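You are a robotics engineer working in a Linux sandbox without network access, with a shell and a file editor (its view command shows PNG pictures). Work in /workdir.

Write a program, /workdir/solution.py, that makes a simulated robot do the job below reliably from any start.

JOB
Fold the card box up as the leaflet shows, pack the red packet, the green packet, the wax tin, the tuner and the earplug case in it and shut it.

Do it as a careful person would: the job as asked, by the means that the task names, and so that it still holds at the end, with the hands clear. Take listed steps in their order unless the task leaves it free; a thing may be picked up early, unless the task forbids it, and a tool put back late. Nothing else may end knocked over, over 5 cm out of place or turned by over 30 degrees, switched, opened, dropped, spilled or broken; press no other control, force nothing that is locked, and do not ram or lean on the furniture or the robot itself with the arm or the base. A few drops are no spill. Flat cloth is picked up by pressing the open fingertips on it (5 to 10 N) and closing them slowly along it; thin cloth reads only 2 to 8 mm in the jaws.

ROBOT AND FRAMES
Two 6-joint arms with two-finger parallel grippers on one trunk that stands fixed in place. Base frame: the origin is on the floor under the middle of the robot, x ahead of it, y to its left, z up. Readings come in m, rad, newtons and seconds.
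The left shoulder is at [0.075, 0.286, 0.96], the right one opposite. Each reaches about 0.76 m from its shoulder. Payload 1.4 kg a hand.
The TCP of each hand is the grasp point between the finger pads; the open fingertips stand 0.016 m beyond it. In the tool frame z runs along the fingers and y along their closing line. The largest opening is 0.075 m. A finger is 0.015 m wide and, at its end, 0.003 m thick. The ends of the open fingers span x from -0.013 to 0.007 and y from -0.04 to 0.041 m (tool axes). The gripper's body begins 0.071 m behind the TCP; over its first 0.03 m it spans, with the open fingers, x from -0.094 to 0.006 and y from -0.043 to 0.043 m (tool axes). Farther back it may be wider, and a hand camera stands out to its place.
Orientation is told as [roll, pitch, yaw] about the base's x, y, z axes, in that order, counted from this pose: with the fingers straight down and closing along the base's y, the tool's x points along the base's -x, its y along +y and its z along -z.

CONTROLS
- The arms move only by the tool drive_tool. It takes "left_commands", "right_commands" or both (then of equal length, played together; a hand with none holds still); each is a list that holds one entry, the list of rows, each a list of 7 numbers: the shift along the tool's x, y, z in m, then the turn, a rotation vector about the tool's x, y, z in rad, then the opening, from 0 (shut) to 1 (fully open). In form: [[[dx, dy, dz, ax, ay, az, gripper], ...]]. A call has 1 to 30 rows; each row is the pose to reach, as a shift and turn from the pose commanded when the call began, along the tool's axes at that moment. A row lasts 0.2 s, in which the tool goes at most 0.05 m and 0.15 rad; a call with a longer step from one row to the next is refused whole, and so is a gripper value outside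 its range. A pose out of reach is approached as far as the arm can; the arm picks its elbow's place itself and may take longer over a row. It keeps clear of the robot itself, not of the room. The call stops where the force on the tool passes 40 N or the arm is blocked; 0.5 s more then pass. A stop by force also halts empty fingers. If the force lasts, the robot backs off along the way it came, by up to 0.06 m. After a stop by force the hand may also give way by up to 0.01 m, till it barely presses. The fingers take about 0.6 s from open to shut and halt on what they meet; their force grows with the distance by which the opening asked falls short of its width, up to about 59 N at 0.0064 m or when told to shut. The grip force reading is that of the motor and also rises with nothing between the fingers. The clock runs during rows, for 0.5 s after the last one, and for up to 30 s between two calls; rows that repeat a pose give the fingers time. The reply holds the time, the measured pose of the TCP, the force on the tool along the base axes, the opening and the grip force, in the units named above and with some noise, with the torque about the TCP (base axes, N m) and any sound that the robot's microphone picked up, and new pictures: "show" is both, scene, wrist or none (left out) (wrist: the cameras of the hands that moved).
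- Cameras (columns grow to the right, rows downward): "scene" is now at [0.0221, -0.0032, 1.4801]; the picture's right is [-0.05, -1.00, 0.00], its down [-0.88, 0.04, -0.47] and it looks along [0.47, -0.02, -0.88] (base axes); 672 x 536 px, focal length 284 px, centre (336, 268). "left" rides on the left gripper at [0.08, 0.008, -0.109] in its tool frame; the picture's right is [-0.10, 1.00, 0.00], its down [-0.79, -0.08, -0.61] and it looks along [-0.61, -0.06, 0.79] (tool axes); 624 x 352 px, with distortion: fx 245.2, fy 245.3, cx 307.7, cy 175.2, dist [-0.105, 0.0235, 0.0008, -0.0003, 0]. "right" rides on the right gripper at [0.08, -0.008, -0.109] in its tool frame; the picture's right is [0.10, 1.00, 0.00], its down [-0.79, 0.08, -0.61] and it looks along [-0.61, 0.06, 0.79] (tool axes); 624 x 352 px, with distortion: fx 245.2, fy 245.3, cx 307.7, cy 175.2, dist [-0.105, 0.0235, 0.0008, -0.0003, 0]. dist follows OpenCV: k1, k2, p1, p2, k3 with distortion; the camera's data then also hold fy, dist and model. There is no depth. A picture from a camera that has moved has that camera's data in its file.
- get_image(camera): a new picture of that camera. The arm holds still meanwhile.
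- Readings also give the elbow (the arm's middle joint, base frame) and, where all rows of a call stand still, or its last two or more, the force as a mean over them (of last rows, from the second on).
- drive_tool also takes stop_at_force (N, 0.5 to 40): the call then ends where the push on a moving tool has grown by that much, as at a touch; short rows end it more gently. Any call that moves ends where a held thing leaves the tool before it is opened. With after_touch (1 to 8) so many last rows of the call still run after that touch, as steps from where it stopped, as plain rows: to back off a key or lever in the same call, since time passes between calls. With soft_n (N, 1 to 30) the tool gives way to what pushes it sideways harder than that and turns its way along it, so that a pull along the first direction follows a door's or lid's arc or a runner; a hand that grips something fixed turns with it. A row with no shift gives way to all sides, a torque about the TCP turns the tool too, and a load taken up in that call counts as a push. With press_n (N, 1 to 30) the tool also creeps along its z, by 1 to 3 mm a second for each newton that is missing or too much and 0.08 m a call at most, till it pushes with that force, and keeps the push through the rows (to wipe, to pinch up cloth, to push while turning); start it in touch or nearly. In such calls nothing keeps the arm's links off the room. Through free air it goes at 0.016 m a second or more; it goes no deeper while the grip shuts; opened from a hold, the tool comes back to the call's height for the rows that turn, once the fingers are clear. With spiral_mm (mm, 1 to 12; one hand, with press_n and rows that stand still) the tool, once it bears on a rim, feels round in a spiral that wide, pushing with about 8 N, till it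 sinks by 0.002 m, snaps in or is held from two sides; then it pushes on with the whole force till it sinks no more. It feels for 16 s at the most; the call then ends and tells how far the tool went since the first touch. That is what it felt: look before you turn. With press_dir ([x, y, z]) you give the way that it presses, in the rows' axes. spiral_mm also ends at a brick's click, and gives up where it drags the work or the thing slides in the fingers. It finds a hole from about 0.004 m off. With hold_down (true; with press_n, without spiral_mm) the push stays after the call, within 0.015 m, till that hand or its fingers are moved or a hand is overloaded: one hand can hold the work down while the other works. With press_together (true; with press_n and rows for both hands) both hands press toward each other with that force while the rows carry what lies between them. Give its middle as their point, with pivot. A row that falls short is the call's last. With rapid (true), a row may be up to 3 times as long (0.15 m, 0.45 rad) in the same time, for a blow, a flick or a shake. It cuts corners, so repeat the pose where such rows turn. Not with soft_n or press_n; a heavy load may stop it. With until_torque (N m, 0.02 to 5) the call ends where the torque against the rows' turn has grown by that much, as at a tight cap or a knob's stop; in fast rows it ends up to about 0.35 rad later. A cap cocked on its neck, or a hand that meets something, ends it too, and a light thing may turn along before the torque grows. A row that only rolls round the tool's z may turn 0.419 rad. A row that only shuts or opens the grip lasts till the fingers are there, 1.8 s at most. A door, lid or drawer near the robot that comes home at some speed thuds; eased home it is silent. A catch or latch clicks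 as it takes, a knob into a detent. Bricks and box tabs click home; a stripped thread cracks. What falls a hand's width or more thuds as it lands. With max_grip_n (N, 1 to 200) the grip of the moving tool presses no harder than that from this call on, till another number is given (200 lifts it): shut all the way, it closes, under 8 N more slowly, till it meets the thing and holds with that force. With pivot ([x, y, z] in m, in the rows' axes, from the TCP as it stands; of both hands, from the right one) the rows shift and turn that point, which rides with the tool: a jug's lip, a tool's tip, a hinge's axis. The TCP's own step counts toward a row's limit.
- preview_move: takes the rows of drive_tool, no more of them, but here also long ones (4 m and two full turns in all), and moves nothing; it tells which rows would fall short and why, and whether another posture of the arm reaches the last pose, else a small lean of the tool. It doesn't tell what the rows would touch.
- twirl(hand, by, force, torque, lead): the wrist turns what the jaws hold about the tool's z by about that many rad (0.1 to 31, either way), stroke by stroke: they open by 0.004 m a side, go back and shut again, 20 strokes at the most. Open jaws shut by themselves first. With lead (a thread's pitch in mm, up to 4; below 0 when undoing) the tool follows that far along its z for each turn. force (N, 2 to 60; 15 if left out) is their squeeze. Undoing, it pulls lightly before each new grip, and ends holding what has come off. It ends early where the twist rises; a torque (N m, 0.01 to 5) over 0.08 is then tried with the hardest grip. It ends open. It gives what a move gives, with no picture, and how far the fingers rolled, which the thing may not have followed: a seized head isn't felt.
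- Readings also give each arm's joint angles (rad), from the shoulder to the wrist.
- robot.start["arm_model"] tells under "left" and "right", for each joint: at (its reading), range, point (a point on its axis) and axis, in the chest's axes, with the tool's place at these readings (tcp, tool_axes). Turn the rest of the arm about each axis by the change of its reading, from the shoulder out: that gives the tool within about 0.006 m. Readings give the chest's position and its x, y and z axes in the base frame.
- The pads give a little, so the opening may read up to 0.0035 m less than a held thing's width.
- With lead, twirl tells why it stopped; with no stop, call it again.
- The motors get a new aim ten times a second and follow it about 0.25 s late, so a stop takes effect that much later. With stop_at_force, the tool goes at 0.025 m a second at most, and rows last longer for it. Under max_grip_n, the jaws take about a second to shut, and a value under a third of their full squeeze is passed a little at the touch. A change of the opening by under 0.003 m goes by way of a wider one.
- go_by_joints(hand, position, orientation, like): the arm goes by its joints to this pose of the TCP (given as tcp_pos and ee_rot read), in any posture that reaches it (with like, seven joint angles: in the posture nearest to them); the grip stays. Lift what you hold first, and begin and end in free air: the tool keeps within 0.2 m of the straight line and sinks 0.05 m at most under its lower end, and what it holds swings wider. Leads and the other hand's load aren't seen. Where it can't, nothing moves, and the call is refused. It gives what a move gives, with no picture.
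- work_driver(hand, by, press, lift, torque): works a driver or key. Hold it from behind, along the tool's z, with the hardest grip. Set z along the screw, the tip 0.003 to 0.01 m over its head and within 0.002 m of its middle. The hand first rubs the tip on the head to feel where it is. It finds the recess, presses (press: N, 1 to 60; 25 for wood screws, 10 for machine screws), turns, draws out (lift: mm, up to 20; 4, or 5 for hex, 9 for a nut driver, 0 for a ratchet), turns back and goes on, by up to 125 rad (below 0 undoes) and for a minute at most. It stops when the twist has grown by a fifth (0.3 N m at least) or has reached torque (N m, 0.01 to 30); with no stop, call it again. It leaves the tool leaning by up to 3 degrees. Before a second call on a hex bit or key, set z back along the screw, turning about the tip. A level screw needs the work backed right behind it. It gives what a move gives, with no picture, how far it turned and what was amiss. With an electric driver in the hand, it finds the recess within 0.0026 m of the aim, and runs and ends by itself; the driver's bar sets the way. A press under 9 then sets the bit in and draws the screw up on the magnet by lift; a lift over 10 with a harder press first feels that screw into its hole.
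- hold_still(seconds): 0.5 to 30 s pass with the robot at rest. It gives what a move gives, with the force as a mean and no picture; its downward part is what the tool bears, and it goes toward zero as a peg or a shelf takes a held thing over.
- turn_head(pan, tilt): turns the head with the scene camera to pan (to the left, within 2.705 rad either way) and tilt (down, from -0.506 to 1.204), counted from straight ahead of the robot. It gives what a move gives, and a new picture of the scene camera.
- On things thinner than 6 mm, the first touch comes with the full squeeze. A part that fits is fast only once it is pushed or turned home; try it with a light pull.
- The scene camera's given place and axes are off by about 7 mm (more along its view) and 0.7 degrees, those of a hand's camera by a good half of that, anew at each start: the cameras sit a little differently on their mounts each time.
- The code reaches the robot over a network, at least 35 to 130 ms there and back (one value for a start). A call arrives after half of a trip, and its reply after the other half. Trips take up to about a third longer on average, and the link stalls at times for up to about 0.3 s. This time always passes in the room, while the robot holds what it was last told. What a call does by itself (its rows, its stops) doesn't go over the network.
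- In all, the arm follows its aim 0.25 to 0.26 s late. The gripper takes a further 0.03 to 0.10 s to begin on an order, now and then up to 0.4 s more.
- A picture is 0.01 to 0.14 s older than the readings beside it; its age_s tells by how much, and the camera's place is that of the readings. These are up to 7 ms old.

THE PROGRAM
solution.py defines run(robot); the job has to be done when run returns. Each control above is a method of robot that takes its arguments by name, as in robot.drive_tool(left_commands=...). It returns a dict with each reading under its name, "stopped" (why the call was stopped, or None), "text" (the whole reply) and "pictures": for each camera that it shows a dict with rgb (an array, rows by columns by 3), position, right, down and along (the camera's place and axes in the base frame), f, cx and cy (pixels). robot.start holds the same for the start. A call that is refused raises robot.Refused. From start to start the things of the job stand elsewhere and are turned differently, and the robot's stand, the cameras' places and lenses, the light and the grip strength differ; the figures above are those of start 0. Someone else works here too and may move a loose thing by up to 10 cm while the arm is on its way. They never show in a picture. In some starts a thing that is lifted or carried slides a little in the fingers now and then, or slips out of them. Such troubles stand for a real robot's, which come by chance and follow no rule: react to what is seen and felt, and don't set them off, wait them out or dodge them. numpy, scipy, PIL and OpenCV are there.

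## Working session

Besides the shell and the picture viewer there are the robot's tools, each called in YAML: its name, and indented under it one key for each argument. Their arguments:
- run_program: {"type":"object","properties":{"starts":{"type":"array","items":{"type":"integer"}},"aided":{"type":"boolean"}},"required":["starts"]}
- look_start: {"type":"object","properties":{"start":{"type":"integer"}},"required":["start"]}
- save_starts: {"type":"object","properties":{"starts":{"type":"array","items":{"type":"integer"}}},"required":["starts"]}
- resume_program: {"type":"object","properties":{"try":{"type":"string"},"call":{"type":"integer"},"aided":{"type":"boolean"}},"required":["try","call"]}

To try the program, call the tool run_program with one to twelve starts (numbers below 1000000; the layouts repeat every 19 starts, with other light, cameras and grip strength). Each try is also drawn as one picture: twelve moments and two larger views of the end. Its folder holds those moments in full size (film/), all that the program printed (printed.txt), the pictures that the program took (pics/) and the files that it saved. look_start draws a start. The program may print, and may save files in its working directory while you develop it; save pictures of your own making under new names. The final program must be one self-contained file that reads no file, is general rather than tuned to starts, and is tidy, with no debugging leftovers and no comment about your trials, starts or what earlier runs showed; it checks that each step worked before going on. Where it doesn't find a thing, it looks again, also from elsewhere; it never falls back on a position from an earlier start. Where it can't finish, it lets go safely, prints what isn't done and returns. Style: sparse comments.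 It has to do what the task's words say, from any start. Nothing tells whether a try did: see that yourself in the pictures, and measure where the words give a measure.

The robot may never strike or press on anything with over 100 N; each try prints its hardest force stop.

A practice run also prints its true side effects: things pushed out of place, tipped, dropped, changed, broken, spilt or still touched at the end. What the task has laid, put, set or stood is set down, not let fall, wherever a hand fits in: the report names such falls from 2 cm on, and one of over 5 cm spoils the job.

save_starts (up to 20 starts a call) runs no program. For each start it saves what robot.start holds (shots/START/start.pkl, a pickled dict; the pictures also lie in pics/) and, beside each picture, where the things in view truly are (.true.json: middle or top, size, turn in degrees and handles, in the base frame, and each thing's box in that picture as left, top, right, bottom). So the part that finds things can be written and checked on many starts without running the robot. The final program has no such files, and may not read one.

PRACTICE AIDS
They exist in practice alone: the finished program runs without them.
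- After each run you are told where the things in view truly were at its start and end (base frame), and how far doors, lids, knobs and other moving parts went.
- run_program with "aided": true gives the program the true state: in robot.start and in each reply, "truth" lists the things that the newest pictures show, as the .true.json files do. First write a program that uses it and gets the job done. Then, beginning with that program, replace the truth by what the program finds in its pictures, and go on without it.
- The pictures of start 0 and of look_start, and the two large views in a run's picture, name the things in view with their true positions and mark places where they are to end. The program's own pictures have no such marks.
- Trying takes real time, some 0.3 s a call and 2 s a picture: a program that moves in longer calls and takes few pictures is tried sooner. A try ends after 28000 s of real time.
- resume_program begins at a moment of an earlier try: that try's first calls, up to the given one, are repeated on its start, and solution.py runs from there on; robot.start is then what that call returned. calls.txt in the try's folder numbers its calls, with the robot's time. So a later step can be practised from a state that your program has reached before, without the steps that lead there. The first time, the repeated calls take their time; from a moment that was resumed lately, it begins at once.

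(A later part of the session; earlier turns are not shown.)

run_program:
  starts: [500,501,502,503,504,505,506,507,508,509]

```text
start 500: the program ran to its end; ended at 1529 s after 606 calls; force stops 0; side effects: none; picture: runs/109_start500/film.png
truly, at the start (base frame, m): card box middle [0.347, 0.179, 0.721], turned -74.0 degrees; red packet middle [0.553, -0.138, 0.734], turned -120.0 degrees; card box inside top [0.349, 0.179, 0.723], turned -74.0 degrees; green packet middle [0.509, -0.216, 0.734], turned -120.0 degrees; wax tin middle [0.494, -0.102, 0.734], turned -120.0 degrees; tuner middle [0.449, -0.18, 0.734], turned -120.0 degrees; earplug case middle [0.412, -0.108, 0.734], turned -120.0 degrees; goods tray middle [0.471, -0.141, 0.726], turned -120.0 degrees; card box front wall middle [0.257, 0.152, 0.721], turned to -0.0 degrees (shut 90.0, open 0.0); card box wall top middle [0.232, 0.145, 0.721], turned to -0.0 degrees (shut 90.0, open 0.0); card box inner wall middle [0.207, 0.138, 0.721], turned to 0.0 degrees (shut 90.0, open 0.0); card box right side middle [0.379, 0.069, 0.721], turned to 0.0 degrees (shut 90.0, open 0.0); card box right front ear middle [0.286, 0.042, 0.721], turned to -0.0 degrees (shut 90.0, open 0.0); card box back wall middle [0.438, 0.205, 0.721], turned to -0.0 degrees (shut 90.0, open 0.0); card box left side middle [0.316, 0.288, 0.721], turned to 0.0 degrees (shut 90.0, open 0.0); card box left front ear middle [0.223, 0.261, 0.721], turned to -0.0 degrees (shut 90.0, open 0.0)
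truly, at the end (base frame, m): card box inside top [0.35, 0.127, 0.723], turned -5.0 degrees; goods tray middle [0.471, -0.141, 0.726], turned -120.0 degrees; card box wall top middle [0.343, 0.057, 0.767], turned to 89.4 degrees (shut 90.0, open 0.0); card box back wall middle [0.356, 0.197, 0.744], turned to 87.4 degrees (shut 90.0, open 0.0); card box front wall middle [0.343, 0.054, 0.744], turned to 89.3 degrees (shut 90.0, open 0.0); card box inner wall middle [0.344, 0.061, 0.744], turned to 89.7 degrees (shut 90.0, open 0.0); card box lid flap middle [0.344, 0.065, 0.743], turned to 85.0 degrees (shut 90.0, open 0.0); card box lid middle [0.35, 0.132, 0.764], turned to 94.6 degrees (shut 90.0, open 0.0); card box left lid wing middle [0.263, 0.138, 0.747], turned to 89.1 degrees (shut 90.0, open 0.0); card box left side middle [0.258, 0.133, 0.744], turned to 89.6 degrees (shut 90.0, open 0.0); card box right side middle [0.441, 0.117, 0.744], turned to 89.6 degrees (shut 90.0, open 0.0); orange t-shirt middle [0.648, 0.672, 0.755], its own corners (two of the hem, then the upper outer ends) [[0.653, 0.752, 0.722], [0.671, 0.677, 0.721], [0.55, 0.655, 0.721], [0.721, 0.732, 0.723]], the middle of its top edge [0.596, 0.58, 0.722], 17% lying open
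truly, parts that move: card box front wall turns from 90 (shut) to 0 (open) degrees: -0 at the start, -0.2 to 93.1 on the way, 89.3 at the end; card box wall top turns from 90 (shut) to 0 (open) degrees: -0 at the start, -0 to 108.4 on the way, 89.4 at the end; card box inner wall turns from 90 (shut) to 0 (open) degrees: 0 at the start, -1 to 110.1 on the way, 89.7 at the end; card box right side turns from 90 (shut) to 0 (open) degrees: 0 at the start, -0.1 to 138.3 on the way, 89.6 at the end; card box right front ear turns from 90 (shut) to 0 (open) degrees: -0 at the start, -5.3 to 120.2 on the way, 89.6 at the end; card box back wall turns from 90 (shut) to 0 (open) degrees: -0 at the start, -1.6 to 90.6 on the way, 87.4 at the end; card box left side turns from 90 (shut) to 0 (open) degrees: 0 at the start, -0.1 to 138.4 on the way, 89.6 at the end; card box left front ear turns from 90 (shut) to 0 (open) degrees: -0 at the start, -5.5 to 129.1 on the way, 89.6 at the end
The box is folded, packed and shut.

start 501: the program ran to its end; ended at 1519 s after 590 calls; force stops 0; side effects: none; picture: runs/109_start501/film.png
truly, at the start (base frame, m): card box middle [0.386, 0.158, 0.721], turned -97.0 degrees; red packet middle [0.536, -0.289, 0.734], turned -156.0 degrees; card box inside top [0.388, 0.158, 0.723], turned -97.0 degrees; green packet middle [0.455, -0.325, 0.734], turned -156.0 degrees; wax tin middle [0.509, -0.224, 0.734], turned -156.0 degrees; tuner middle [0.427, -0.261, 0.734], turned -156.0 degrees; earplug case middle [0.441, -0.18, 0.734], turned -156.0 degrees; card box right front ear middle [0.277, 0.056, 0.721], turned to -0.0 degrees (shut 90.0, open 0.0); goods tray middle [0.468, -0.243, 0.726],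 turned -156.0 degrees; card box right side middle [0.373, 0.045, 0.721], turned to 0.0 degrees (shut 90.0, open 0.0); card box front wall middle [0.292, 0.169, 0.721], turned to -0.0 degrees (shut 90.0, open 0.0); card box wall top middle [0.267, 0.172, 0.721], turned to -0.0 degrees (shut 90.0, open 0.0); card box inner wall middle [0.241, 0.175, 0.721], turned to 0.0 degrees (shut 90.0, open 0.0); card box right back ear middle [0.466, 0.034, 0.721], turned to 0.0 degrees (shut 90.0, open 0.0); card box back wall middle [0.48, 0.147, 0.721], turned to -0.0 degrees (shut 90.0, open 0.0); card box left front ear middle [0.303, 0.283, 0.721], turned to -0.0 degrees (shut 90.0, open 0.0)
truly, at the end (base frame, m): card box inside top [0.339, 0.125, 0.723], turned -5.0 degrees; card box wall top middle [0.333, 0.056, 0.766], turned to 91.1 degrees (shut 90.0, open 0.0); card box front wall middle [0.333, 0.052, 0.744], turned to 89.3 degrees (shut 90.0, open 0.0); card box inner wall middle [0.333, 0.059, 0.744], turned to 88.0 degrees (shut 90.0, open 0.0); goods tray middle [0.468, -0.242, 0.726], turned -156.0 degrees; card box back wall middle [0.346, 0.196, 0.744], turned to 87.3 degrees (shut 90.0, open 0.0); card box lid flap middle [0.334, 0.064, 0.744], turned to 84.9 degrees (shut 90.0, open 0.0); card box lid middle [0.34, 0.131, 0.764], turned to 94.7 degrees (shut 90.0, open 0.0); card box left lid wing middle [0.253, 0.136, 0.747], turned to 88.8 degrees (shut 90.0, open 0.0); card box left side middle [0.248, 0.132, 0.744], turned to 89.5 degrees (shut 90.0, open 0.0); card box right side middle [0.43, 0.116, 0.744], turned to 89.5 degrees (shut 90.0, open 0.0)
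truly, parts that move: card box right front ear turns from 90 (shut) to 0 (open) degrees: -0 at the start, -5.7 to 125.5 on the way, 89.6 at the end; card box right side turns from 90 (shut) to 0 (open) degrees: 0 at the start, 0 to 138.5 on the way, 89.5 at the end; card box front wall turns from 90 (shut) to 0 (open) degrees: -0 at the start, -0.3 to 93.6 on the way, 89.3 at the end; card box wall top turns from 90 (shut) to 0 (open) degrees: -0 at the start, -0 to 114.8 on the way, 91.1 at the end; card box inner wall turns from 90 (shut) to 0 (open) degrees: 0 at the start, 0 to 109.9 on the way, 88 at the end; card box right back ear turns from 90 (shut) to 0 (open) degrees: 0 at the start, -5.9 to 145.3 on the way, 89.4 at the end; card box back wall turns from 90 (shut) to 0 (open) degrees: -0 at the start, -1.3 to 90.6 on the way, 87.3 at the end; card box left front ear turns from 90 (shut) to 0 (open) degrees: -0 at the start, -4.9 to 128.3 on the way, 89.6 at the end
folding the right wing: the card is not between the fingers
The box is folded, packed and shut.

start 502: the program ran to its end; ended at 1613 s after 595 calls; force stops 0; side effects: none; picture: runs/109_start502/film.png
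truly, at the start (base frame, m): card box middle [0.394, 0.086, 0.721], turned -12.0 degrees; red packet middle [0.486, -0.279, 0.734], turned -125.0 degrees; card box inside top [0.395, 0.088, 0.723], turned -12.0 degrees; green packet middle [0.435, -0.352, 0.734], turned -125.0 degrees; wax tin middle [0.43, -0.237, 0.734], turned -125.0 degrees; tuner middle [0.378, -0.311, 0.734], turned -125.0 degrees; earplug case middle [0.348, -0.235, 0.734], turned -125.0 degrees; card box left front ear middle [0.262, 0.016, 0.721], turned to -0.0 degrees (shut 90.0, open 0.0); card box left side middle [0.283, 0.11, 0.721], turned to 0.0 degrees (shut 90.0, open 0.0); card box front wall middle [0.374, -0.006, 0.721], turned to -0.0 degrees (shut 90.0, open 0.0); card box wall top middle [0.369, -0.032, 0.721], turned to -0.0 degrees (shut 90.0, open 0.0); card box inner wall middle [0.363, -0.056, 0.721], turned to 0.0 degrees (shut 90.0, open 0.0); card box left back ear middle [0.303, 0.202, 0.721], turned to 0.0 degrees (shut 90.0, open 0.0); card box back wall middle [0.415, 0.178, 0.721], turned to -0.0 degrees (shut 90.0, open 0.0); card box right front ear middle [0.485, -0.033, 0.721], turned to -0.0 degrees (shut 90.0, open 0.0); goods tray middle [0.404, -0.274, 0.726], turned -125.0 degrees
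truly, at the end (base frame, m): card box middle [0.348, 0.128, 0.721], turned -6.0 degrees; card box inside top [0.349, 0.129, 0.723], turned -6.0 degrees; goods tray middle [0.404, -0.274, 0.726], turned -125.0 degrees; card box wall top middle [0.341, 0.06, 0.767], turned to 89.4 degrees (shut 90.0, open 0.0); card box front wall middle [0.34, 0.056, 0.744], turned to 89.3 degrees (shut 90.0, open 0.0); card box inner wall middle [0.341, 0.063, 0.744], turned to 89.7 degrees (shut 90.0, open 0.0); card box back wall middle [0.357, 0.2, 0.744], turned to 87.4 degrees (shut 90.0, open 0.0); card box lid flap middle [0.342, 0.068, 0.743], turned to 84.9 degrees (shut 90.0, open 0.0); card box left lid wing middle [0.262, 0.142, 0.747], turned to 88.9 degrees (shut 90.0, open 0.0); card box lid middle [0.349, 0.135, 0.764], turned to 94.7 degrees (shut 90.0, open 0.0); card box left side middle [0.257, 0.138, 0.744], turned to 89.6 degrees (shut 90.0, open 0.0); card box right side middle [0.439, 0.117, 0.744], turned to 89.6 degrees (shut 90.0, open 0.0); orange t-shirt middle [0.648, 0.522, 0.755], its own corners (two of the hem, then the upper outer ends) [[0.653, 0.603, 0.722], [0.671, 0.527, 0.721], [0.55, 0.506, 0.721], [0.721, 0.583, 0.723]], the middle of its top edge [0.597, 0.429, 0.722], 17% lying open
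truly, parts that move: card box left front ear turns from 90 (shut) to 0 (open) degrees: -0 at the start, -6 to 127 on the way, 89.6 at the end; card box left side turns from 90 (shut) to 0 (open) degrees: 0 at the start, 0 to 138.7 on the way, 89.6 at the end; card box front wall turns from 90 (shut) to 0 (open) degrees: -0 at the start, -0.2 to 93.8 on the way, 89.3 at the end; card box wall top turns from 90 (shut) to 0 (open) degrees: -0 at the start, -0 to 111.1 on the way, 89.4 at the end; card box inner wall turns from 90 (shut) to 0 (open) degrees: 0 at the start, 0 to 111.3 on the way, 89.7 at the end; card box left back ear turns from 90 (shut) to 0 (open) degrees: 0 at the start, -6.2 to 160.4 on the way, 90.3 at the end; card box back wall turns from 90 (shut) to 0 (open) degrees: -0 at the start, -1.8 to 90.7 on the way, 87.4 at the end; card box right front ear turns from 90 (shut) to 0 (open) degrees: -0 at the start, -5.5 to 123.7 on the way, 89.6 at the end
The box is folded, packed and shut.

start 503: the program ran to its end; ended at 1514 s after 586 calls; force stops 0; side effects: none; picture: runs/109_start503/film.png
truly, at the start (base frame, m): card box middle [0.437, 0.201, 0.721], turned -30.0 degrees; red packet middle [0.368, -0.073, 0.734], turned 24.0 degrees; card box inside top [0.438, 0.203, 0.723], turned -30.0 degrees; green packet middle [0.449, -0.036, 0.734], turned 24.0 degrees; wax tin middle [0.395, -0.138, 0.734], turned 24.0 degrees; tuner middle [0.477, -0.1, 0.734], turned 24.0 degrees; earplug case middle [0.464, -0.181, 0.734], turned 24.0 degrees; card box left front ear middle [0.29, 0.175, 0.721], turned to -0.0 degrees (shut 90.0, open 0.0); card box left side middle [0.338, 0.258, 0.721], turned to 0.0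 degrees (shut 90.0, open 0.0); card box front wall middle [0.39, 0.119, 0.721], turned to -0.0 degrees (shut 90.0, open 0.0); card box wall top middle [0.377, 0.097, 0.721], turned to -0.0 degrees (shut 90.0, open 0.0); card box inner wall middle [0.364, 0.075, 0.721], turned to 0.0 degrees (shut 90.0, open 0.0); card box left back ear middle [0.386, 0.339, 0.721], turned to 0.0 degrees (shut 90.0, open 0.0); card box back wall middle [0.484, 0.283, 0.721], turned to -0.0 degrees (shut 90.0, open 0.0); card box right front ear middle [0.487, 0.06, 0.721], turned to -0.0 degrees (shut 90.0, open 0.0); card box right side middle [0.536, 0.144, 0.721], turned to 0.0 degrees (shut 90.0, open 0.0)
truly, at the end (base frame, m): card box middle [0.338, 0.128, 0.721], turned -6.0 degrees; card box inside top [0.338, 0.13, 0.723], turned -6.0 degrees; goods tray middle [0.436, -0.119, 0.726], turned 24.0 degrees; card box wall top middle [0.33, 0.06, 0.766], turned to 90.7 degrees (shut 90.0, open 0.0); card box front wall middle [0.33, 0.057, 0.744], turned to 89.3 degrees (shut 90.0, open 0.0); card box inner wall middle [0.331, 0.064, 0.744], turned to 88.4 degrees (shut 90.0, open 0.0); card box lid flap middle [0.331, 0.068, 0.744], turned to 85.0 degrees (shut 90.0, open 0.0); card box back wall middle [0.345, 0.2, 0.744], turned to 87.3 degrees (shut 90.0, open 0.0); card box lid middle [0.338, 0.135, 0.764], turned to 94.6 degrees (shut 90.0, open 0.0); card box left side middle [0.246, 0.138, 0.744], turned to 89.5 degrees (shut 90.0, open 0.0); card box left lid wing middle [0.251, 0.142, 0.747], turned to 89.3 degrees (shut 90.0, open 0.0); card box right side middle [0.429, 0.118, 0.744], turned to 89.5 degrees (shut 90.0, open 0.0)
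truly, parts that move: card box left front ear turns from 90 (shut) to 0 (open) degrees: -0 at the start, -5.8 to 124.2 on the way, 89.6 at the end; card box left side turns from 90 (shut) to 0 (open) degrees: 0 at the start, 0 to 138.6 on the way, 89.5 at the end; card box front wall turns from 90 (shut) to 0 (open) degrees: -0 at the start, -0.2 to 94.2 on the way, 89.3 at the end; card box wall top turns from 90 (shut) to 0 (open) degrees: -0 at the start, -0 to 106.6 on the way, 90.7 at the end; card box inner wall turns from 90 (shut) to 0 (open) degrees: 0 at the start, 0 to 109.2 on the way, 88.4 at the end; card box left back ear turns from 90 (shut) to 0 (open) degrees: 0 at the start, -6 to 163.4 on the way, 89.6 at the end; card box back wall turns from 90 (shut) to 0 (open) degrees: -0 at the start, -1.5 to 90.7 on the way, 87.3 at the end; card box right front ear turns from 90 (shut) to 0 (open) degrees: -0 at the start, -6 to 116.3 on the way, 89.6 at the end
The box is folded, packed and shut.

start 504: the program ran to its end; ended at 1570 s after 594 calls; force stops 0; side effects: none; picture: runs/109_start504/film.png
truly, at the start (base frame, m): card box middle [0.501, 0.121, 0.721], turned 4.0 degrees; red packet middle [0.498, -0.215, 0.734], turned 45.0 degrees; card box inside top [0.501, 0.122, 0.723], turned 4.0 degrees; green packet middle [0.561, -0.152, 0.734], turned 45.0 degrees; wax tin middle [0.546, -0.266, 0.734], turned 45.0 degrees; tuner middle [0.61, -0.202, 0.734], turned 45.0 degrees; earplug case middle [0.626, -0.282, 0.734], turned 45.0 degrees; card box left side middle [0.387, 0.113, 0.721], turned to 0.0 degrees (shut 90.0, open 0.0); card box left front ear middle [0.394, 0.016, 0.721], turned to -0.0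 degrees (shut 90.0, open 0.0); card box left back ear middle [0.381, 0.206, 0.721], turned to 0.0 degrees (shut 90.0, open 0.0); card box front wall middle [0.507, 0.027, 0.721], turned to -0.0 degrees (shut 90.0, open 0.0); card box wall top middle [0.509, 0.001, 0.721], turned to -0.0 degrees (shut 90.0, open 0.0); card box left lid wing middle [0.385, 0.299, 0.721], turned to 0.0 degrees (shut 90.0, open 0.0); card box inner wall middle [0.511, -0.025, 0.721], turned to 0.0 degrees (shut 90.0, open 0.0); card box back wall middle [0.495, 0.215, 0.721], turned to -0.0 degrees (shut 90.0, open 0.0); card box lid middle [0.489, 0.303, 0.721], turned to 0.0 degrees (shut 90.0, open 0.0)
truly, at the end (base frame, m): card box middle [0.336, 0.119, 0.721], turned -6.0 degrees; card box inside top [0.337, 0.121, 0.723], turned -6.0 degrees; card box wall top middle [0.329, 0.051, 0.766], turned to 90.8 degrees (shut 90.0, open 0.0); card box back wall middle [0.344, 0.191, 0.744], turned to 87.4 degrees (shut 90.0, open 0.0); card box front wall middle [0.329, 0.047, 0.744], turned to 89.3 degrees (shut 90.0, open 0.0); card box inner wall middle [0.33, 0.054, 0.744], turned to 88.3 degrees (shut 90.0, open 0.0); card box lid flap middle [0.33, 0.059, 0.743], turned to 84.6 degrees (shut 90.0, open 0.0); card box left lid wing middle [0.25, 0.133, 0.747], turned to 88.8 degrees (shut 90.0, open 0.0); card box lid middle [0.337, 0.126, 0.764], turned to 95.0 degrees (shut 90.0, open 0.0); card box left side middle [0.245, 0.128, 0.744], turned to 89.7 degrees (shut 90.0, open 0.0); card box right side middle [0.428, 0.11, 0.744], turned to 89.7 degrees (shut 90.0, open 0.0); goods tray middle [0.578, -0.234, 0.726], turned 45.0 degrees
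truly, parts that move: card box left side turns from 90 (shut) to 0 (open) degrees: 0 at the start, 0 to 138.5 on the way, 89.7 at the end; card box left front ear turns from 90 (shut) to 0 (open) degrees: -0 at the start, -5.8 to 126.4 on the way, 89.6 at the end; card box left back ear turns from 90 (shut) to 0 (open) degrees: 0 at the start, -6 to 154.4 on the way, 89.6 at the end; card box front wall turns from 90 (shut) to 0 (open) degrees: -0 at the start, -0.2 to 94.3 on the way, 89.3 at the end; card box wall top turns from 90 (shut) to 0 (open) degrees: -0 at the start, -0 to 113.7 on the way, 90.8 at the end; card box left lid wing turns from 90 (shut) to 0 (open) degrees: 0 at the start, 0 to 150.3 on the way, 88.8 at the end; card box inner wall turns from 90 (shut) to 0 (open) degrees: 0 at the start, 0 to 110.1 on the way, 88.3 at the end; card box back wall turns from 90 (shut) to 0 (open) degrees: -0 at the start, -1.5 to 90.6 on the way, 87.4 at the end
The box is folded, packed and shut.

start 505: the program ran to its end; ended at 1491 s after 578 calls; force stops 0; side effects: none; picture: runs/109_start505/film.png
truly, at the start (base frame, m): card box middle [0.365, 0.049, 0.721], turned -61.0 degrees; red packet middle [0.338, -0.286, 0.734], turned 88.0 degrees; card box inside top [0.367, 0.05, 0.723], turned -61.0 degrees; green packet middle [0.342, -0.197, 0.734], turned 88.0 degrees; wax tin middle [0.408, -0.291, 0.734], turned 88.0 degrees; tuner middle [0.412, -0.201, 0.734], turned 88.0 degrees; earplug case middle [0.478, -0.249, 0.734], turned 88.0 degrees; card box front wall middle [0.283, 0.003, 0.721], turned to -0.0 degrees (shut 90.0, open 0.0); card box wall top middle [0.26, -0.01, 0.721], turned to -0.0 degrees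 (shut 90.0, open 0.0); card box inner wall middle [0.238, -0.022, 0.721], turned to 0.0 degrees (shut 90.0, open 0.0); card box right front ear middle [0.336, -0.098, 0.721], turned to -0.0 degrees (shut 90.0, open 0.0); card box left front ear middle [0.225, 0.101, 0.721], turned to -0.0 degrees (shut 90.0, open 0.0); goods tray middle [0.41, -0.246, 0.726], turned 88.0 degrees; card box right side middle [0.421, -0.05, 0.721], turned to 0.0 degrees (shut 90.0, open 0.0); card box left side middle [0.309, 0.149, 0.721], turned to 0.0 degrees (shut 90.0, open 0.0); card box back wall middle [0.447, 0.095, 0.721], turned to -0.0 degrees (shut 90.0, open 0.0)
truly, at the end (base frame, m): card box middle [0.331, 0.122, 0.721], turned -6.0 degrees; card box inside top [0.332, 0.124, 0.723], turned -6.0 degrees; goods tray middle [0.41, -0.246, 0.726], turned 88.0 degrees; card box back wall middle [0.338, 0.194, 0.744], turned to 87.7 degrees (shut 90.0, open 0.0); card box wall top middle [0.325, 0.054, 0.766], turned to 90.8 degrees (shut 90.0, open 0.0); card box front wall middle [0.324, 0.051, 0.744], turned to 89.3 degrees (shut 90.0, open 0.0); card box inner wall middle [0.325, 0.058, 0.744], turned to 88.3 degrees (shut 90.0, open 0.0); card box lid flap middle [0.326, 0.062, 0.745], turned to 85.9 degrees (shut 90.0, open 0.0); card box lid middle [0.332, 0.129, 0.765], turned to 93.8 degrees (shut 90.0, open 0.0); card box left lid wing middle [0.245, 0.135, 0.748], turned to 90.0 degrees (shut 90.0, open 0.0); card box left side middle [0.24, 0.131, 0.744], turned to 89.4 degrees (shut 90.0, open 0.0); card box right side middle [0.423, 0.113, 0.744], turned to 89.4 degrees (shut 90.0, open 0.0); orange t-shirt middle [0.648, 0.522, 0.755], its own corners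 (two of the hem, then the upper outer ends) [[0.653, 0.602, 0.722], [0.671, 0.527, 0.721], [0.549, 0.506, 0.721], [0.721, 0.582, 0.723]], the middle of its top edge [0.595, 0.43, 0.722], 17% lying open
truly, parts that move: card box front wall turns from 90 (shut) to 0 (open) degrees: -0 at the start, -0.3 to 94.2 on the way, 89.3 at the end; card box wall top turns from 90 (shut) to 0 (open) degrees: -0 at the start, -0 to 116.3 on the way, 90.8 at the end; card box inner wall turns from 90 (shut) to 0 (open) degrees: 0 at the start, 0 to 110.3 on the way, 88.3 at the end; card box right front ear turns from 90 (shut) to 0 (open) degrees: -0 at the start, -5.4 to 120.6 on the way, 89.6 at the end; card box left front ear turns from 90 (shut) to 0 (open) degrees: -0 at the start, -5.8 to 132.1 on the way, 89.6 at the end; card box right side turns from 90 (shut) to 0 (open) degrees: 0 at the start, -0.1 to 138.3 on the way, 89.4 at the end; card box left side turns from 90 (shut) to 0 (open) degrees: 0 at the start, 0 to 138.5 on the way, 89.4 at the end; card box back wall turns from 90 (shut) to 0 (open) degrees: -0 at the start, -1.7 to 90.6 on the way, 87.7 at the end
packing the green packet: it is not to be seen
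The box is folded, packed and shut.

start 506: the program ran to its end; ended at 1605 s after 588 calls; force stops 0; side effects: none; picture: runs/109_start506/film.png
truly, at the start (base frame, m): card box middle [0.393, 0.236, 0.721], turned -80.0 degrees; red packet middle [0.514, -0.126, 0.734], turned -71.0 degrees; card box inside top [0.395, 0.236, 0.723], turned -80.0 degrees; green packet middle [0.543, -0.21, 0.734], turned -71.0 degrees; wax tin middle [0.448, -0.147, 0.734], turned -71.0 degrees; tuner middle [0.476, -0.232, 0.734], turned -71.0 degrees; earplug case middle [0.398, -0.211, 0.734], turned -71.0 degrees; goods tray middle [0.462, -0.189, 0.726], turned -71.0 degrees; card box right front ear middle [0.317, 0.108, 0.721], turned to -0.0 degrees (shut 90.0, open 0.0); card box right side middle [0.412, 0.124, 0.721], turned to 0.0 degrees (shut 90.0, open 0.0); card box front wall middle [0.3, 0.221, 0.721], turned to -0.0 degrees (shut 90.0, open 0.0); card box wall top middle [0.275, 0.216, 0.721], turned to -0.0 degrees (shut 90.0, open 0.0); card box inner wall middle [0.25, 0.212, 0.721], turned to 0.0 degrees (shut 90.0, open 0.0); card box right back ear middle [0.504, 0.139, 0.721], turned to 0.0 degrees (shut 90.0, open 0.0); card box back wall middle [0.486, 0.252, 0.721], turned to -0.0 degrees (shut 90.0, open 0.0); card box left front ear middle [0.279, 0.333, 0.721], turned to -0.0 degrees (shut 90.0, open 0.0)
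truly, at the end (base frame, m): card box inside top [0.338, 0.128, 0.723], turned -5.0 degrees; card box wall top middle [0.332, 0.058, 0.766], turned to 90.9 degrees (shut 90.0, open 0.0); goods tray middle [0.462, -0.189, 0.726], turned -71.0 degrees; card box front wall middle [0.331, 0.054, 0.744], turned to 89.3 degrees (shut 90.0, open 0.0); card box inner wall middle [0.332, 0.061, 0.744], turned to 88.2 degrees (shut 90.0, open 0.0); card box back wall middle [0.344, 0.198, 0.744], turned to 87.3 degrees (shut 90.0, open 0.0); card box lid flap middle [0.332, 0.066, 0.743], turned to 84.8 degrees (shut 90.0, open 0.0); card box lid middle [0.338, 0.133, 0.764], turned to 94.8 degrees (shut 90.0, open 0.0); card box left lid wing middle [0.251, 0.138, 0.747], turned to 89.5 degrees (shut 90.0, open 0.0); card box left side middle [0.246, 0.134, 0.744], turned to 89.6 degrees (shut 90.0, open 0.0); card box right side middle [0.429, 0.118, 0.744], turned to 89.6 degrees (shut 90.0, open 0.0)
truly, parts that move: card box right front ear turns from 90 (shut) to 0 (open) degrees: -0 at the start, -6.1 to 119 on the way, 89.6 at the end; card box right side turns from 90 (shut) to 0 (open) degrees: 0 at the start, 0 to 138.7 on the way, 89.6 at the end; card box front wall turns from 90 (shut) to 0 (open) degrees: -0 at the start, -0.2 to 94.1 on the way, 89.3 at the end; card box wall top turns from 90 (shut) to 0 (open) degrees: -0 at the start, -0 to 111.7 on the way, 90.9 at the end; card box inner wall turns from 90 (shut) to 0 (open) degrees: 0 at the start, 0 to 110.4 on the way, 88.2 at the end; card box right back ear turns from 90 (shut) to 0 (open) degrees: 0 at the start, -6.3 to 150.6 on the way, 89.4 at the end; card box back wall turns from 90 (shut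) to 0 (open) degrees: -0 at the start, -1.7 to 90.7 on the way, 87.3 at the end; card box left front ear turns from 90 (shut) to 0 (open) degrees: -0 at the start, -5.8 to 126 on the way, 89.6 at the end
The box is folded, packed and shut.

start 507: the program ran to its end; ended at 1444 s after 539 calls; force stops 0; side effects: none; picture: runs/109_start507/film.png
truly, at the start (base frame, m): card box middle [0.37, 0.085, 0.721], turned -83.0 degrees; red packet middle [0.399, -0.206, 0.734], turned -14.0 degrees; card box inside top [0.371, 0.085, 0.723], turned -83.0 degrees; green packet middle [0.485, -0.228, 0.734], turned -14.0 degrees; wax tin middle [0.379, -0.273, 0.734], turned -14.0 degrees; tuner middle [0.466, -0.295, 0.734], turned -14.0 degrees; earplug case middle [0.406, -0.35, 0.734], turned -14.0 degrees; card box right front ear middle [0.288, -0.041, 0.721], turned to -0.0 degrees (shut 90.0, open 0.0); card box front wall middle [0.276, 0.073, 0.721], turned to -0.0 degrees (shut 90.0, open 0.0); card box wall top middle [0.25, 0.069, 0.721], turned to -0.0 degrees (shut 90.0, open 0.0); card box inner wall middle [0.225, 0.066, 0.721], turned to 0.0 degrees (shut 90.0, open 0.0); card box right side middle [0.384, -0.029, 0.721], turned to 0.0 degrees (shut 90.0, open 0.0); goods tray middle [0.423, -0.284, 0.726], turned -14.0 degrees; card box left front ear middle [0.259, 0.185, 0.721], turned to -0.0 degrees (shut 90.0, open 0.0); card box right back ear middle [0.477, -0.017, 0.721], turned to 0.0 degrees (shut 90.0, open 0.0); card box back wall middle [0.463, 0.096, 0.721], turned to -0.0 degrees (shut 90.0, open 0.0)
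truly, at the end (base frame, m): card box middle [0.342, 0.116, 0.721], turned -6.0 degrees; card box inside top [0.342, 0.117, 0.723], turned -6.0 degrees; card box wall top middle [0.334, 0.047, 0.767], turned to 88.5 degrees (shut 90.0, open 0.0); goods tray middle [0.423, -0.284, 0.726], turned -14.0 degrees; card box front wall middle [0.334, 0.044, 0.744], turned to 89.3 degrees (shut 90.0, open 0.0); card box inner wall middle [0.335, 0.051, 0.745], turned to 90.6 degrees (shut 90.0, open 0.0); card box back wall middle [0.35, 0.188, 0.744], turned to 87.3 degrees (shut 90.0, open 0.0); card box lid flap middle [0.335, 0.056, 0.745], turned to 85.3 degrees (shut 90.0, open 0.0); card box lid middle [0.343, 0.123, 0.765], turned to 94.3 degrees (shut 90.0, open 0.0); card box left lid wing middle [0.256, 0.13, 0.748], turned to 89.6 degrees (shut 90.0, open 0.0); card box left side middle [0.251, 0.126, 0.744], turned to 89.5 degrees (shut 90.0, open 0.0); card box right side middle [0.433, 0.106, 0.744], turned to 89.5 degrees (shut 90.0, open 0.0); orange t-shirt middle [0.648, 0.522, 0.755], its own corners (two of the hem, then the upper outer ends) [[0.653, 0.602, 0.722], [0.671, 0.527, 0.721], [0.55, 0.506, 0.721], [0.721, 0.582, 0.723]], the middle of its top edge [0.596, 0.43, 0.722], 17% lying open
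truly, parts that move: card box right front ear turns from 90 (shut) to 0 (open) degrees: -0 at the start, -5.7 to 120.5 on the way, 89.6 at the end; card box front wall turns from 90 (shut) to 0 (open) degrees: -0 at the start, -0.2 to 93.9 on the way, 89.3 at the end; card box wall top turns from 90 (shut) to 0 (open) degrees: -0 at the start, -0 to 108.1 on the way, 88.5 at the end; card box inner wall turns from 90 (shut) to 0 (open) degrees: 0 at the start, 0 to 110 on the way, 90.6 at the end; card box right side turns from 90 (shut) to 0 (open) degrees: 0 at the start, 0 to 138.5 on the way, 89.5 at the end; card box left front ear turns from 90 (shut) to 0 (open) degrees: -0 at the start, -6.1 to 126.5 on the way, 89.6 at the end; card box right back ear turns from 90 (shut) to 0 (open) degrees: 0 at the start, -5.9 to 143.7 on the way, 89.4 at the end; card box back wall turns from 90 (shut) to 0 (open) degrees: -0 at the start, -1.3 to 90.6 on the way, 87.3 at the end
The box is folded, packed and shut.

start 508: the program ran to its end; ended at 1819 s after 706 calls; force stops 0; side effects: none; picture: runs/109_start508/film.png
truly, at the start (base frame, m): card box middle [0.35, 0.199, 0.721], turned -63.0 degrees; red packet middle [0.359, -0.051, 0.734], turned -24.0 degrees; card box inside top [0.352, 0.2, 0.723], turned -63.0 degrees; green packet middle [0.44, -0.087, 0.734], turned -24.0 degrees; wax tin middle [0.329, -0.114, 0.734], turned -24.0 degrees; tuner middle [0.411, -0.15, 0.734], turned -24.0 degrees; earplug case middle [0.343, -0.195, 0.734], turned -24.0 degrees; card box right side middle [0.403, 0.098, 0.721], turned to 0.0 degrees (shut 90.0, open 0.0); card box front wall middle [0.267, 0.156, 0.721], turned to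 -0.0 degrees (shut 90.0, open 0.0); card box back wall middle [0.434, 0.243, 0.721], turned to -0.0 degrees (shut 90.0, open 0.0); card box right front ear middle [0.317, 0.054, 0.721], turned to -0.0 degrees (shut 90.0, open 0.0); card box wall top middle [0.244, 0.144, 0.721], turned to -0.0 degrees (shut 90.0, open 0.0); card box right back ear middle [0.486, 0.142, 0.721], turned to 0.0 degrees (shut 90.0, open 0.0); card box inner wall middle [0.221, 0.132, 0.721], turned to 0.0 degrees (shut 90.0, open 0.0); card box left side middle [0.298, 0.301, 0.721], turned to 0.0 degrees (shut 90.0, open 0.0); card box left front ear middle [0.212, 0.256, 0.721], turned to -0.0 degrees (shut 90.0, open 0.0)
truly, at the end (base frame, m): card box middle [0.344, 0.129, 0.721], turned -6.0 degrees; card box inside top [0.344, 0.13, 0.723], turned -6.0 degrees; goods tray middle [0.37, -0.132, 0.726], turned -24.0 degrees; card box wall top middle [0.337, 0.06, 0.767], turned to 89.5 degrees (shut 90.0, open 0.0); card box front wall middle [0.337, 0.057, 0.744], turned to 89.3 degrees (shut 90.0, open 0.0); card box inner wall middle [0.338, 0.064, 0.744], turned to 89.6 degrees (shut 90.0, open 0.0); card box back wall middle [0.352, 0.201, 0.744], turned to 87.5 degrees (shut 90.0, open 0.0); card box lid flap middle [0.338, 0.069, 0.745], turned to 85.8 degrees (shut 90.0, open 0.0); card box left lid wing middle [0.258, 0.142, 0.748], turned to 88.7 degrees (shut 90.0, open 0.0); card box lid middle [0.345, 0.135, 0.765], turned to 93.8 degrees (shut 90.0, open 0.0); card box left side middle [0.253, 0.138, 0.744], turned to 89.6 degrees (shut 90.0, open 0.0); card box right side middle [0.435, 0.119, 0.744], turned to 89.6 degrees (shut 90.0, open 0.0); orange t-shirt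 middle [0.648, 0.622, 0.755], its own corners (two of the hem, then the upper outer ends) [[0.653, 0.703, 0.722], [0.671, 0.627, 0.721], [0.55, 0.606, 0.721], [0.721, 0.683, 0.723]], the middle of its top edge [0.595, 0.53, 0.722], 17% lying open
truly, parts that move: card box right side turns from 90 (shut) to 0 (open) degrees: 0 at the start, 0 to 138.6 on the way, 89.6 at the end; card box front wall turns from 90 (shut) to 0 (open) degrees: -0 at the start, -0.4 to 94.1 on the way, 89.3 at the end; card box back wall turns from 90 (shut) to 0 (open) degrees: -0 at the start, -1.8 to 90.7 on the way, 87.5 at the end; card box right front ear turns from 90 (shut) to 0 (open) degrees: -0 at the start, -5.8 to 118.4 on the way, 89.6 at the end; card box wall top turns from 90 (shut) to 0 (open) degrees: -0 at the start, -0 to 108.9 on the way, 89.5 at the end; card box right back ear turns from 90 (shut) to 0 (open) degrees: 0 at the start, -6 to 153.6 on the way, 91.3 at the end; card box inner wall turns from 90 (shut) to 0 (open) degrees: 0 at the start, -0.9 to 111.5 on the way, 89.6 at the end; card box left side turns from 90 (shut) to 0 (open) degrees: 0 at the start, 0 to 138.6 on the way, 89.6 at the end
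The box is folded, packed and shut.

start 509: the program ran to its end; ended at 1482 s after 572 calls; force stops 0; side effects: none; picture: runs/109_start509/film.png
truly, at the start (base frame, m): card box middle [0.49, 0.204, 0.721], turned -14.0 degrees; red packet middle [0.369, -0.111, 0.734], turned 41.0 degrees; card box inside top [0.491, 0.205, 0.723], turned -14.0 degrees; green packet middle [0.436, -0.053, 0.734], turned 41.0 degrees; wax tin middle [0.413, -0.165, 0.734], turned 41.0 degrees; tuner middle [0.481, -0.107, 0.734], turned 41.0 degrees; earplug case middle [0.491, -0.187, 0.734], turned 41.0 degrees; card box left front ear middle [0.356, 0.138, 0.721], turned to -0.0 degrees (shut 90.0, open 0.0); card box left side middle [0.38, 0.232, 0.721], turned to 0.0 degrees (shut 90.0, open 0.0); card box wall top middle [0.46, 0.087, 0.721], turned to -0.0 degrees (shut 90.0, open 0.0); card box inner wall middle [0.454, 0.063, 0.721], turned to 0.0 degrees (shut 90.0, open 0.0); card box front wall middle [0.467, 0.112, 0.721], turned to -0.0 degrees (shut 90.0, open 0.0); goods tray middle [0.447, -0.136, 0.726], turned 41.0 degrees; card box left back ear middle [0.403, 0.323, 0.721], turned to 0.0 degrees (shut 90.0, open 0.0); card box right front ear middle [0.576, 0.081, 0.721], turned to -0.0 degrees (shut 90.0, open 0.0); card box back wall middle [0.514, 0.295, 0.721], turned to -0.0 degrees (shut 90.0, open 0.0)
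truly, at the end (base frame, m): card box inside top [0.328, 0.123, 0.723], turned -7.0 degrees; goods tray middle [0.447, -0.136, 0.726], turned 41.0 degrees; card box wall top middle [0.32, 0.054, 0.766], turned to 92.0 degrees (shut 90.0, open 0.0); card box front wall middle [0.319, 0.05, 0.744], turned to 89.4 degrees (shut 90.0, open 0.0); card box back wall middle [0.337, 0.194, 0.744], turned to 87.4 degrees (shut 90.0, open 0.0); card box inner wall middle [0.32, 0.057, 0.744], turned to 87.1 degrees (shut 90.0, open 0.0); card box lid flap middle [0.321, 0.062, 0.743], turned to 84.5 degrees (shut 90.0, open 0.0); card box lid middle [0.329, 0.129, 0.764], turned to 95.1 degrees (shut 90.0, open 0.0); card box left lid wing middle [0.242, 0.137, 0.747], turned to 89.1 degrees (shut 90.0, open 0.0); card box left side middle [0.237, 0.133, 0.744], turned to 89.7 degrees (shut 90.0, open 0.0); card box right side middle [0.419, 0.111, 0.744], turned to 89.7 degrees (shut 90.0, open 0.0)
truly, parts that move: card box left front ear turns from 90 (shut) to 0 (open) degrees: -0 at the start, -6.4 to 126.2 on the way, 89.6 at the end; card box left side turns from 90 (shut) to 0 (open) degrees: 0 at the start, 0 to 138.9 on the way, 89.7 at the end; card box wall top turns from 90 (shut) to 0 (open) degrees: -0 at the start, -0 to 120.9 on the way, 92 at the end; card box inner wall turns from 90 (shut) to 0 (open) degrees: 0 at the start, 0 to 110.7 on the way, 87.1 at the end; card box front wall turns from 90 (shut) to 0 (open) degrees: -0 at the start, -0.2 to 93.9 on the way, 89.4 at the end; card box left back ear turns from 90 (shut) to 0 (open) degrees: 0 at the start, -6.6 to 160.6 on the way, 89.8 at the end; card box right front ear turns from 90 (shut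) to 0 (open) degrees: -0 at the start, -5.4 to 125.4 on the way, 89.6 at the end; card box back wall turns from 90 (shut) to 0 (open) degrees: -0 at the start, -1.8 to 90.7 on the way, 87.4 at the end
The box is folded, packed and shut.
```

```bash
cd /workdir; cat ends.py; python ends.py 109
```

```text
import sys,glob,json,numpy as np
from PIL import Image,ImageDraw
runs=sorted(glob.glob(f'runs/{sys.argv[1]}_start*'))
def crop(f,p,r,size=250):
    j=json.load(open(f[:-3]+'json')); d=np.array(p)-j['position']
    z=d@j['along']; fx=j.get('f',j.get('fx'))
    u=j['cx']+fx*(d@j['right'])/z; v=j['cy']+fx*(d@j['down'])/z
    return Image.open(f).convert('RGB').crop((int(u-r),int(v-r),int(u+r),int(v+r))).resize((size,size),Image.LANCZOS)
m=Image.new('RGB',(1500,250*((len(runs)+1)//2)))
for i,d in enumerate(runs):
    key=lambda f:int(f.split('/')[-1].split('_')[0])
    sc=sorted(glob.glob(d+'/pics/*_scene.png'),key=key); rt=sorted(glob.glob(d+'/pics/*_right.png'),key=key)
    p=(.325,.13,.745)
    for k,im in enumerate((crop(sc[-2],p,50),crop(sc[-1],p,50),crop(rt[-1],p,85).rotate(180))):
        ImageDraw.Draw(im).text((3,3),d.split('start')[-1],fill=(255,255,0))
        m.paste(im,((i%2)*750+k*250,(i//2)*250))
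m.save('view/ends.png')
```

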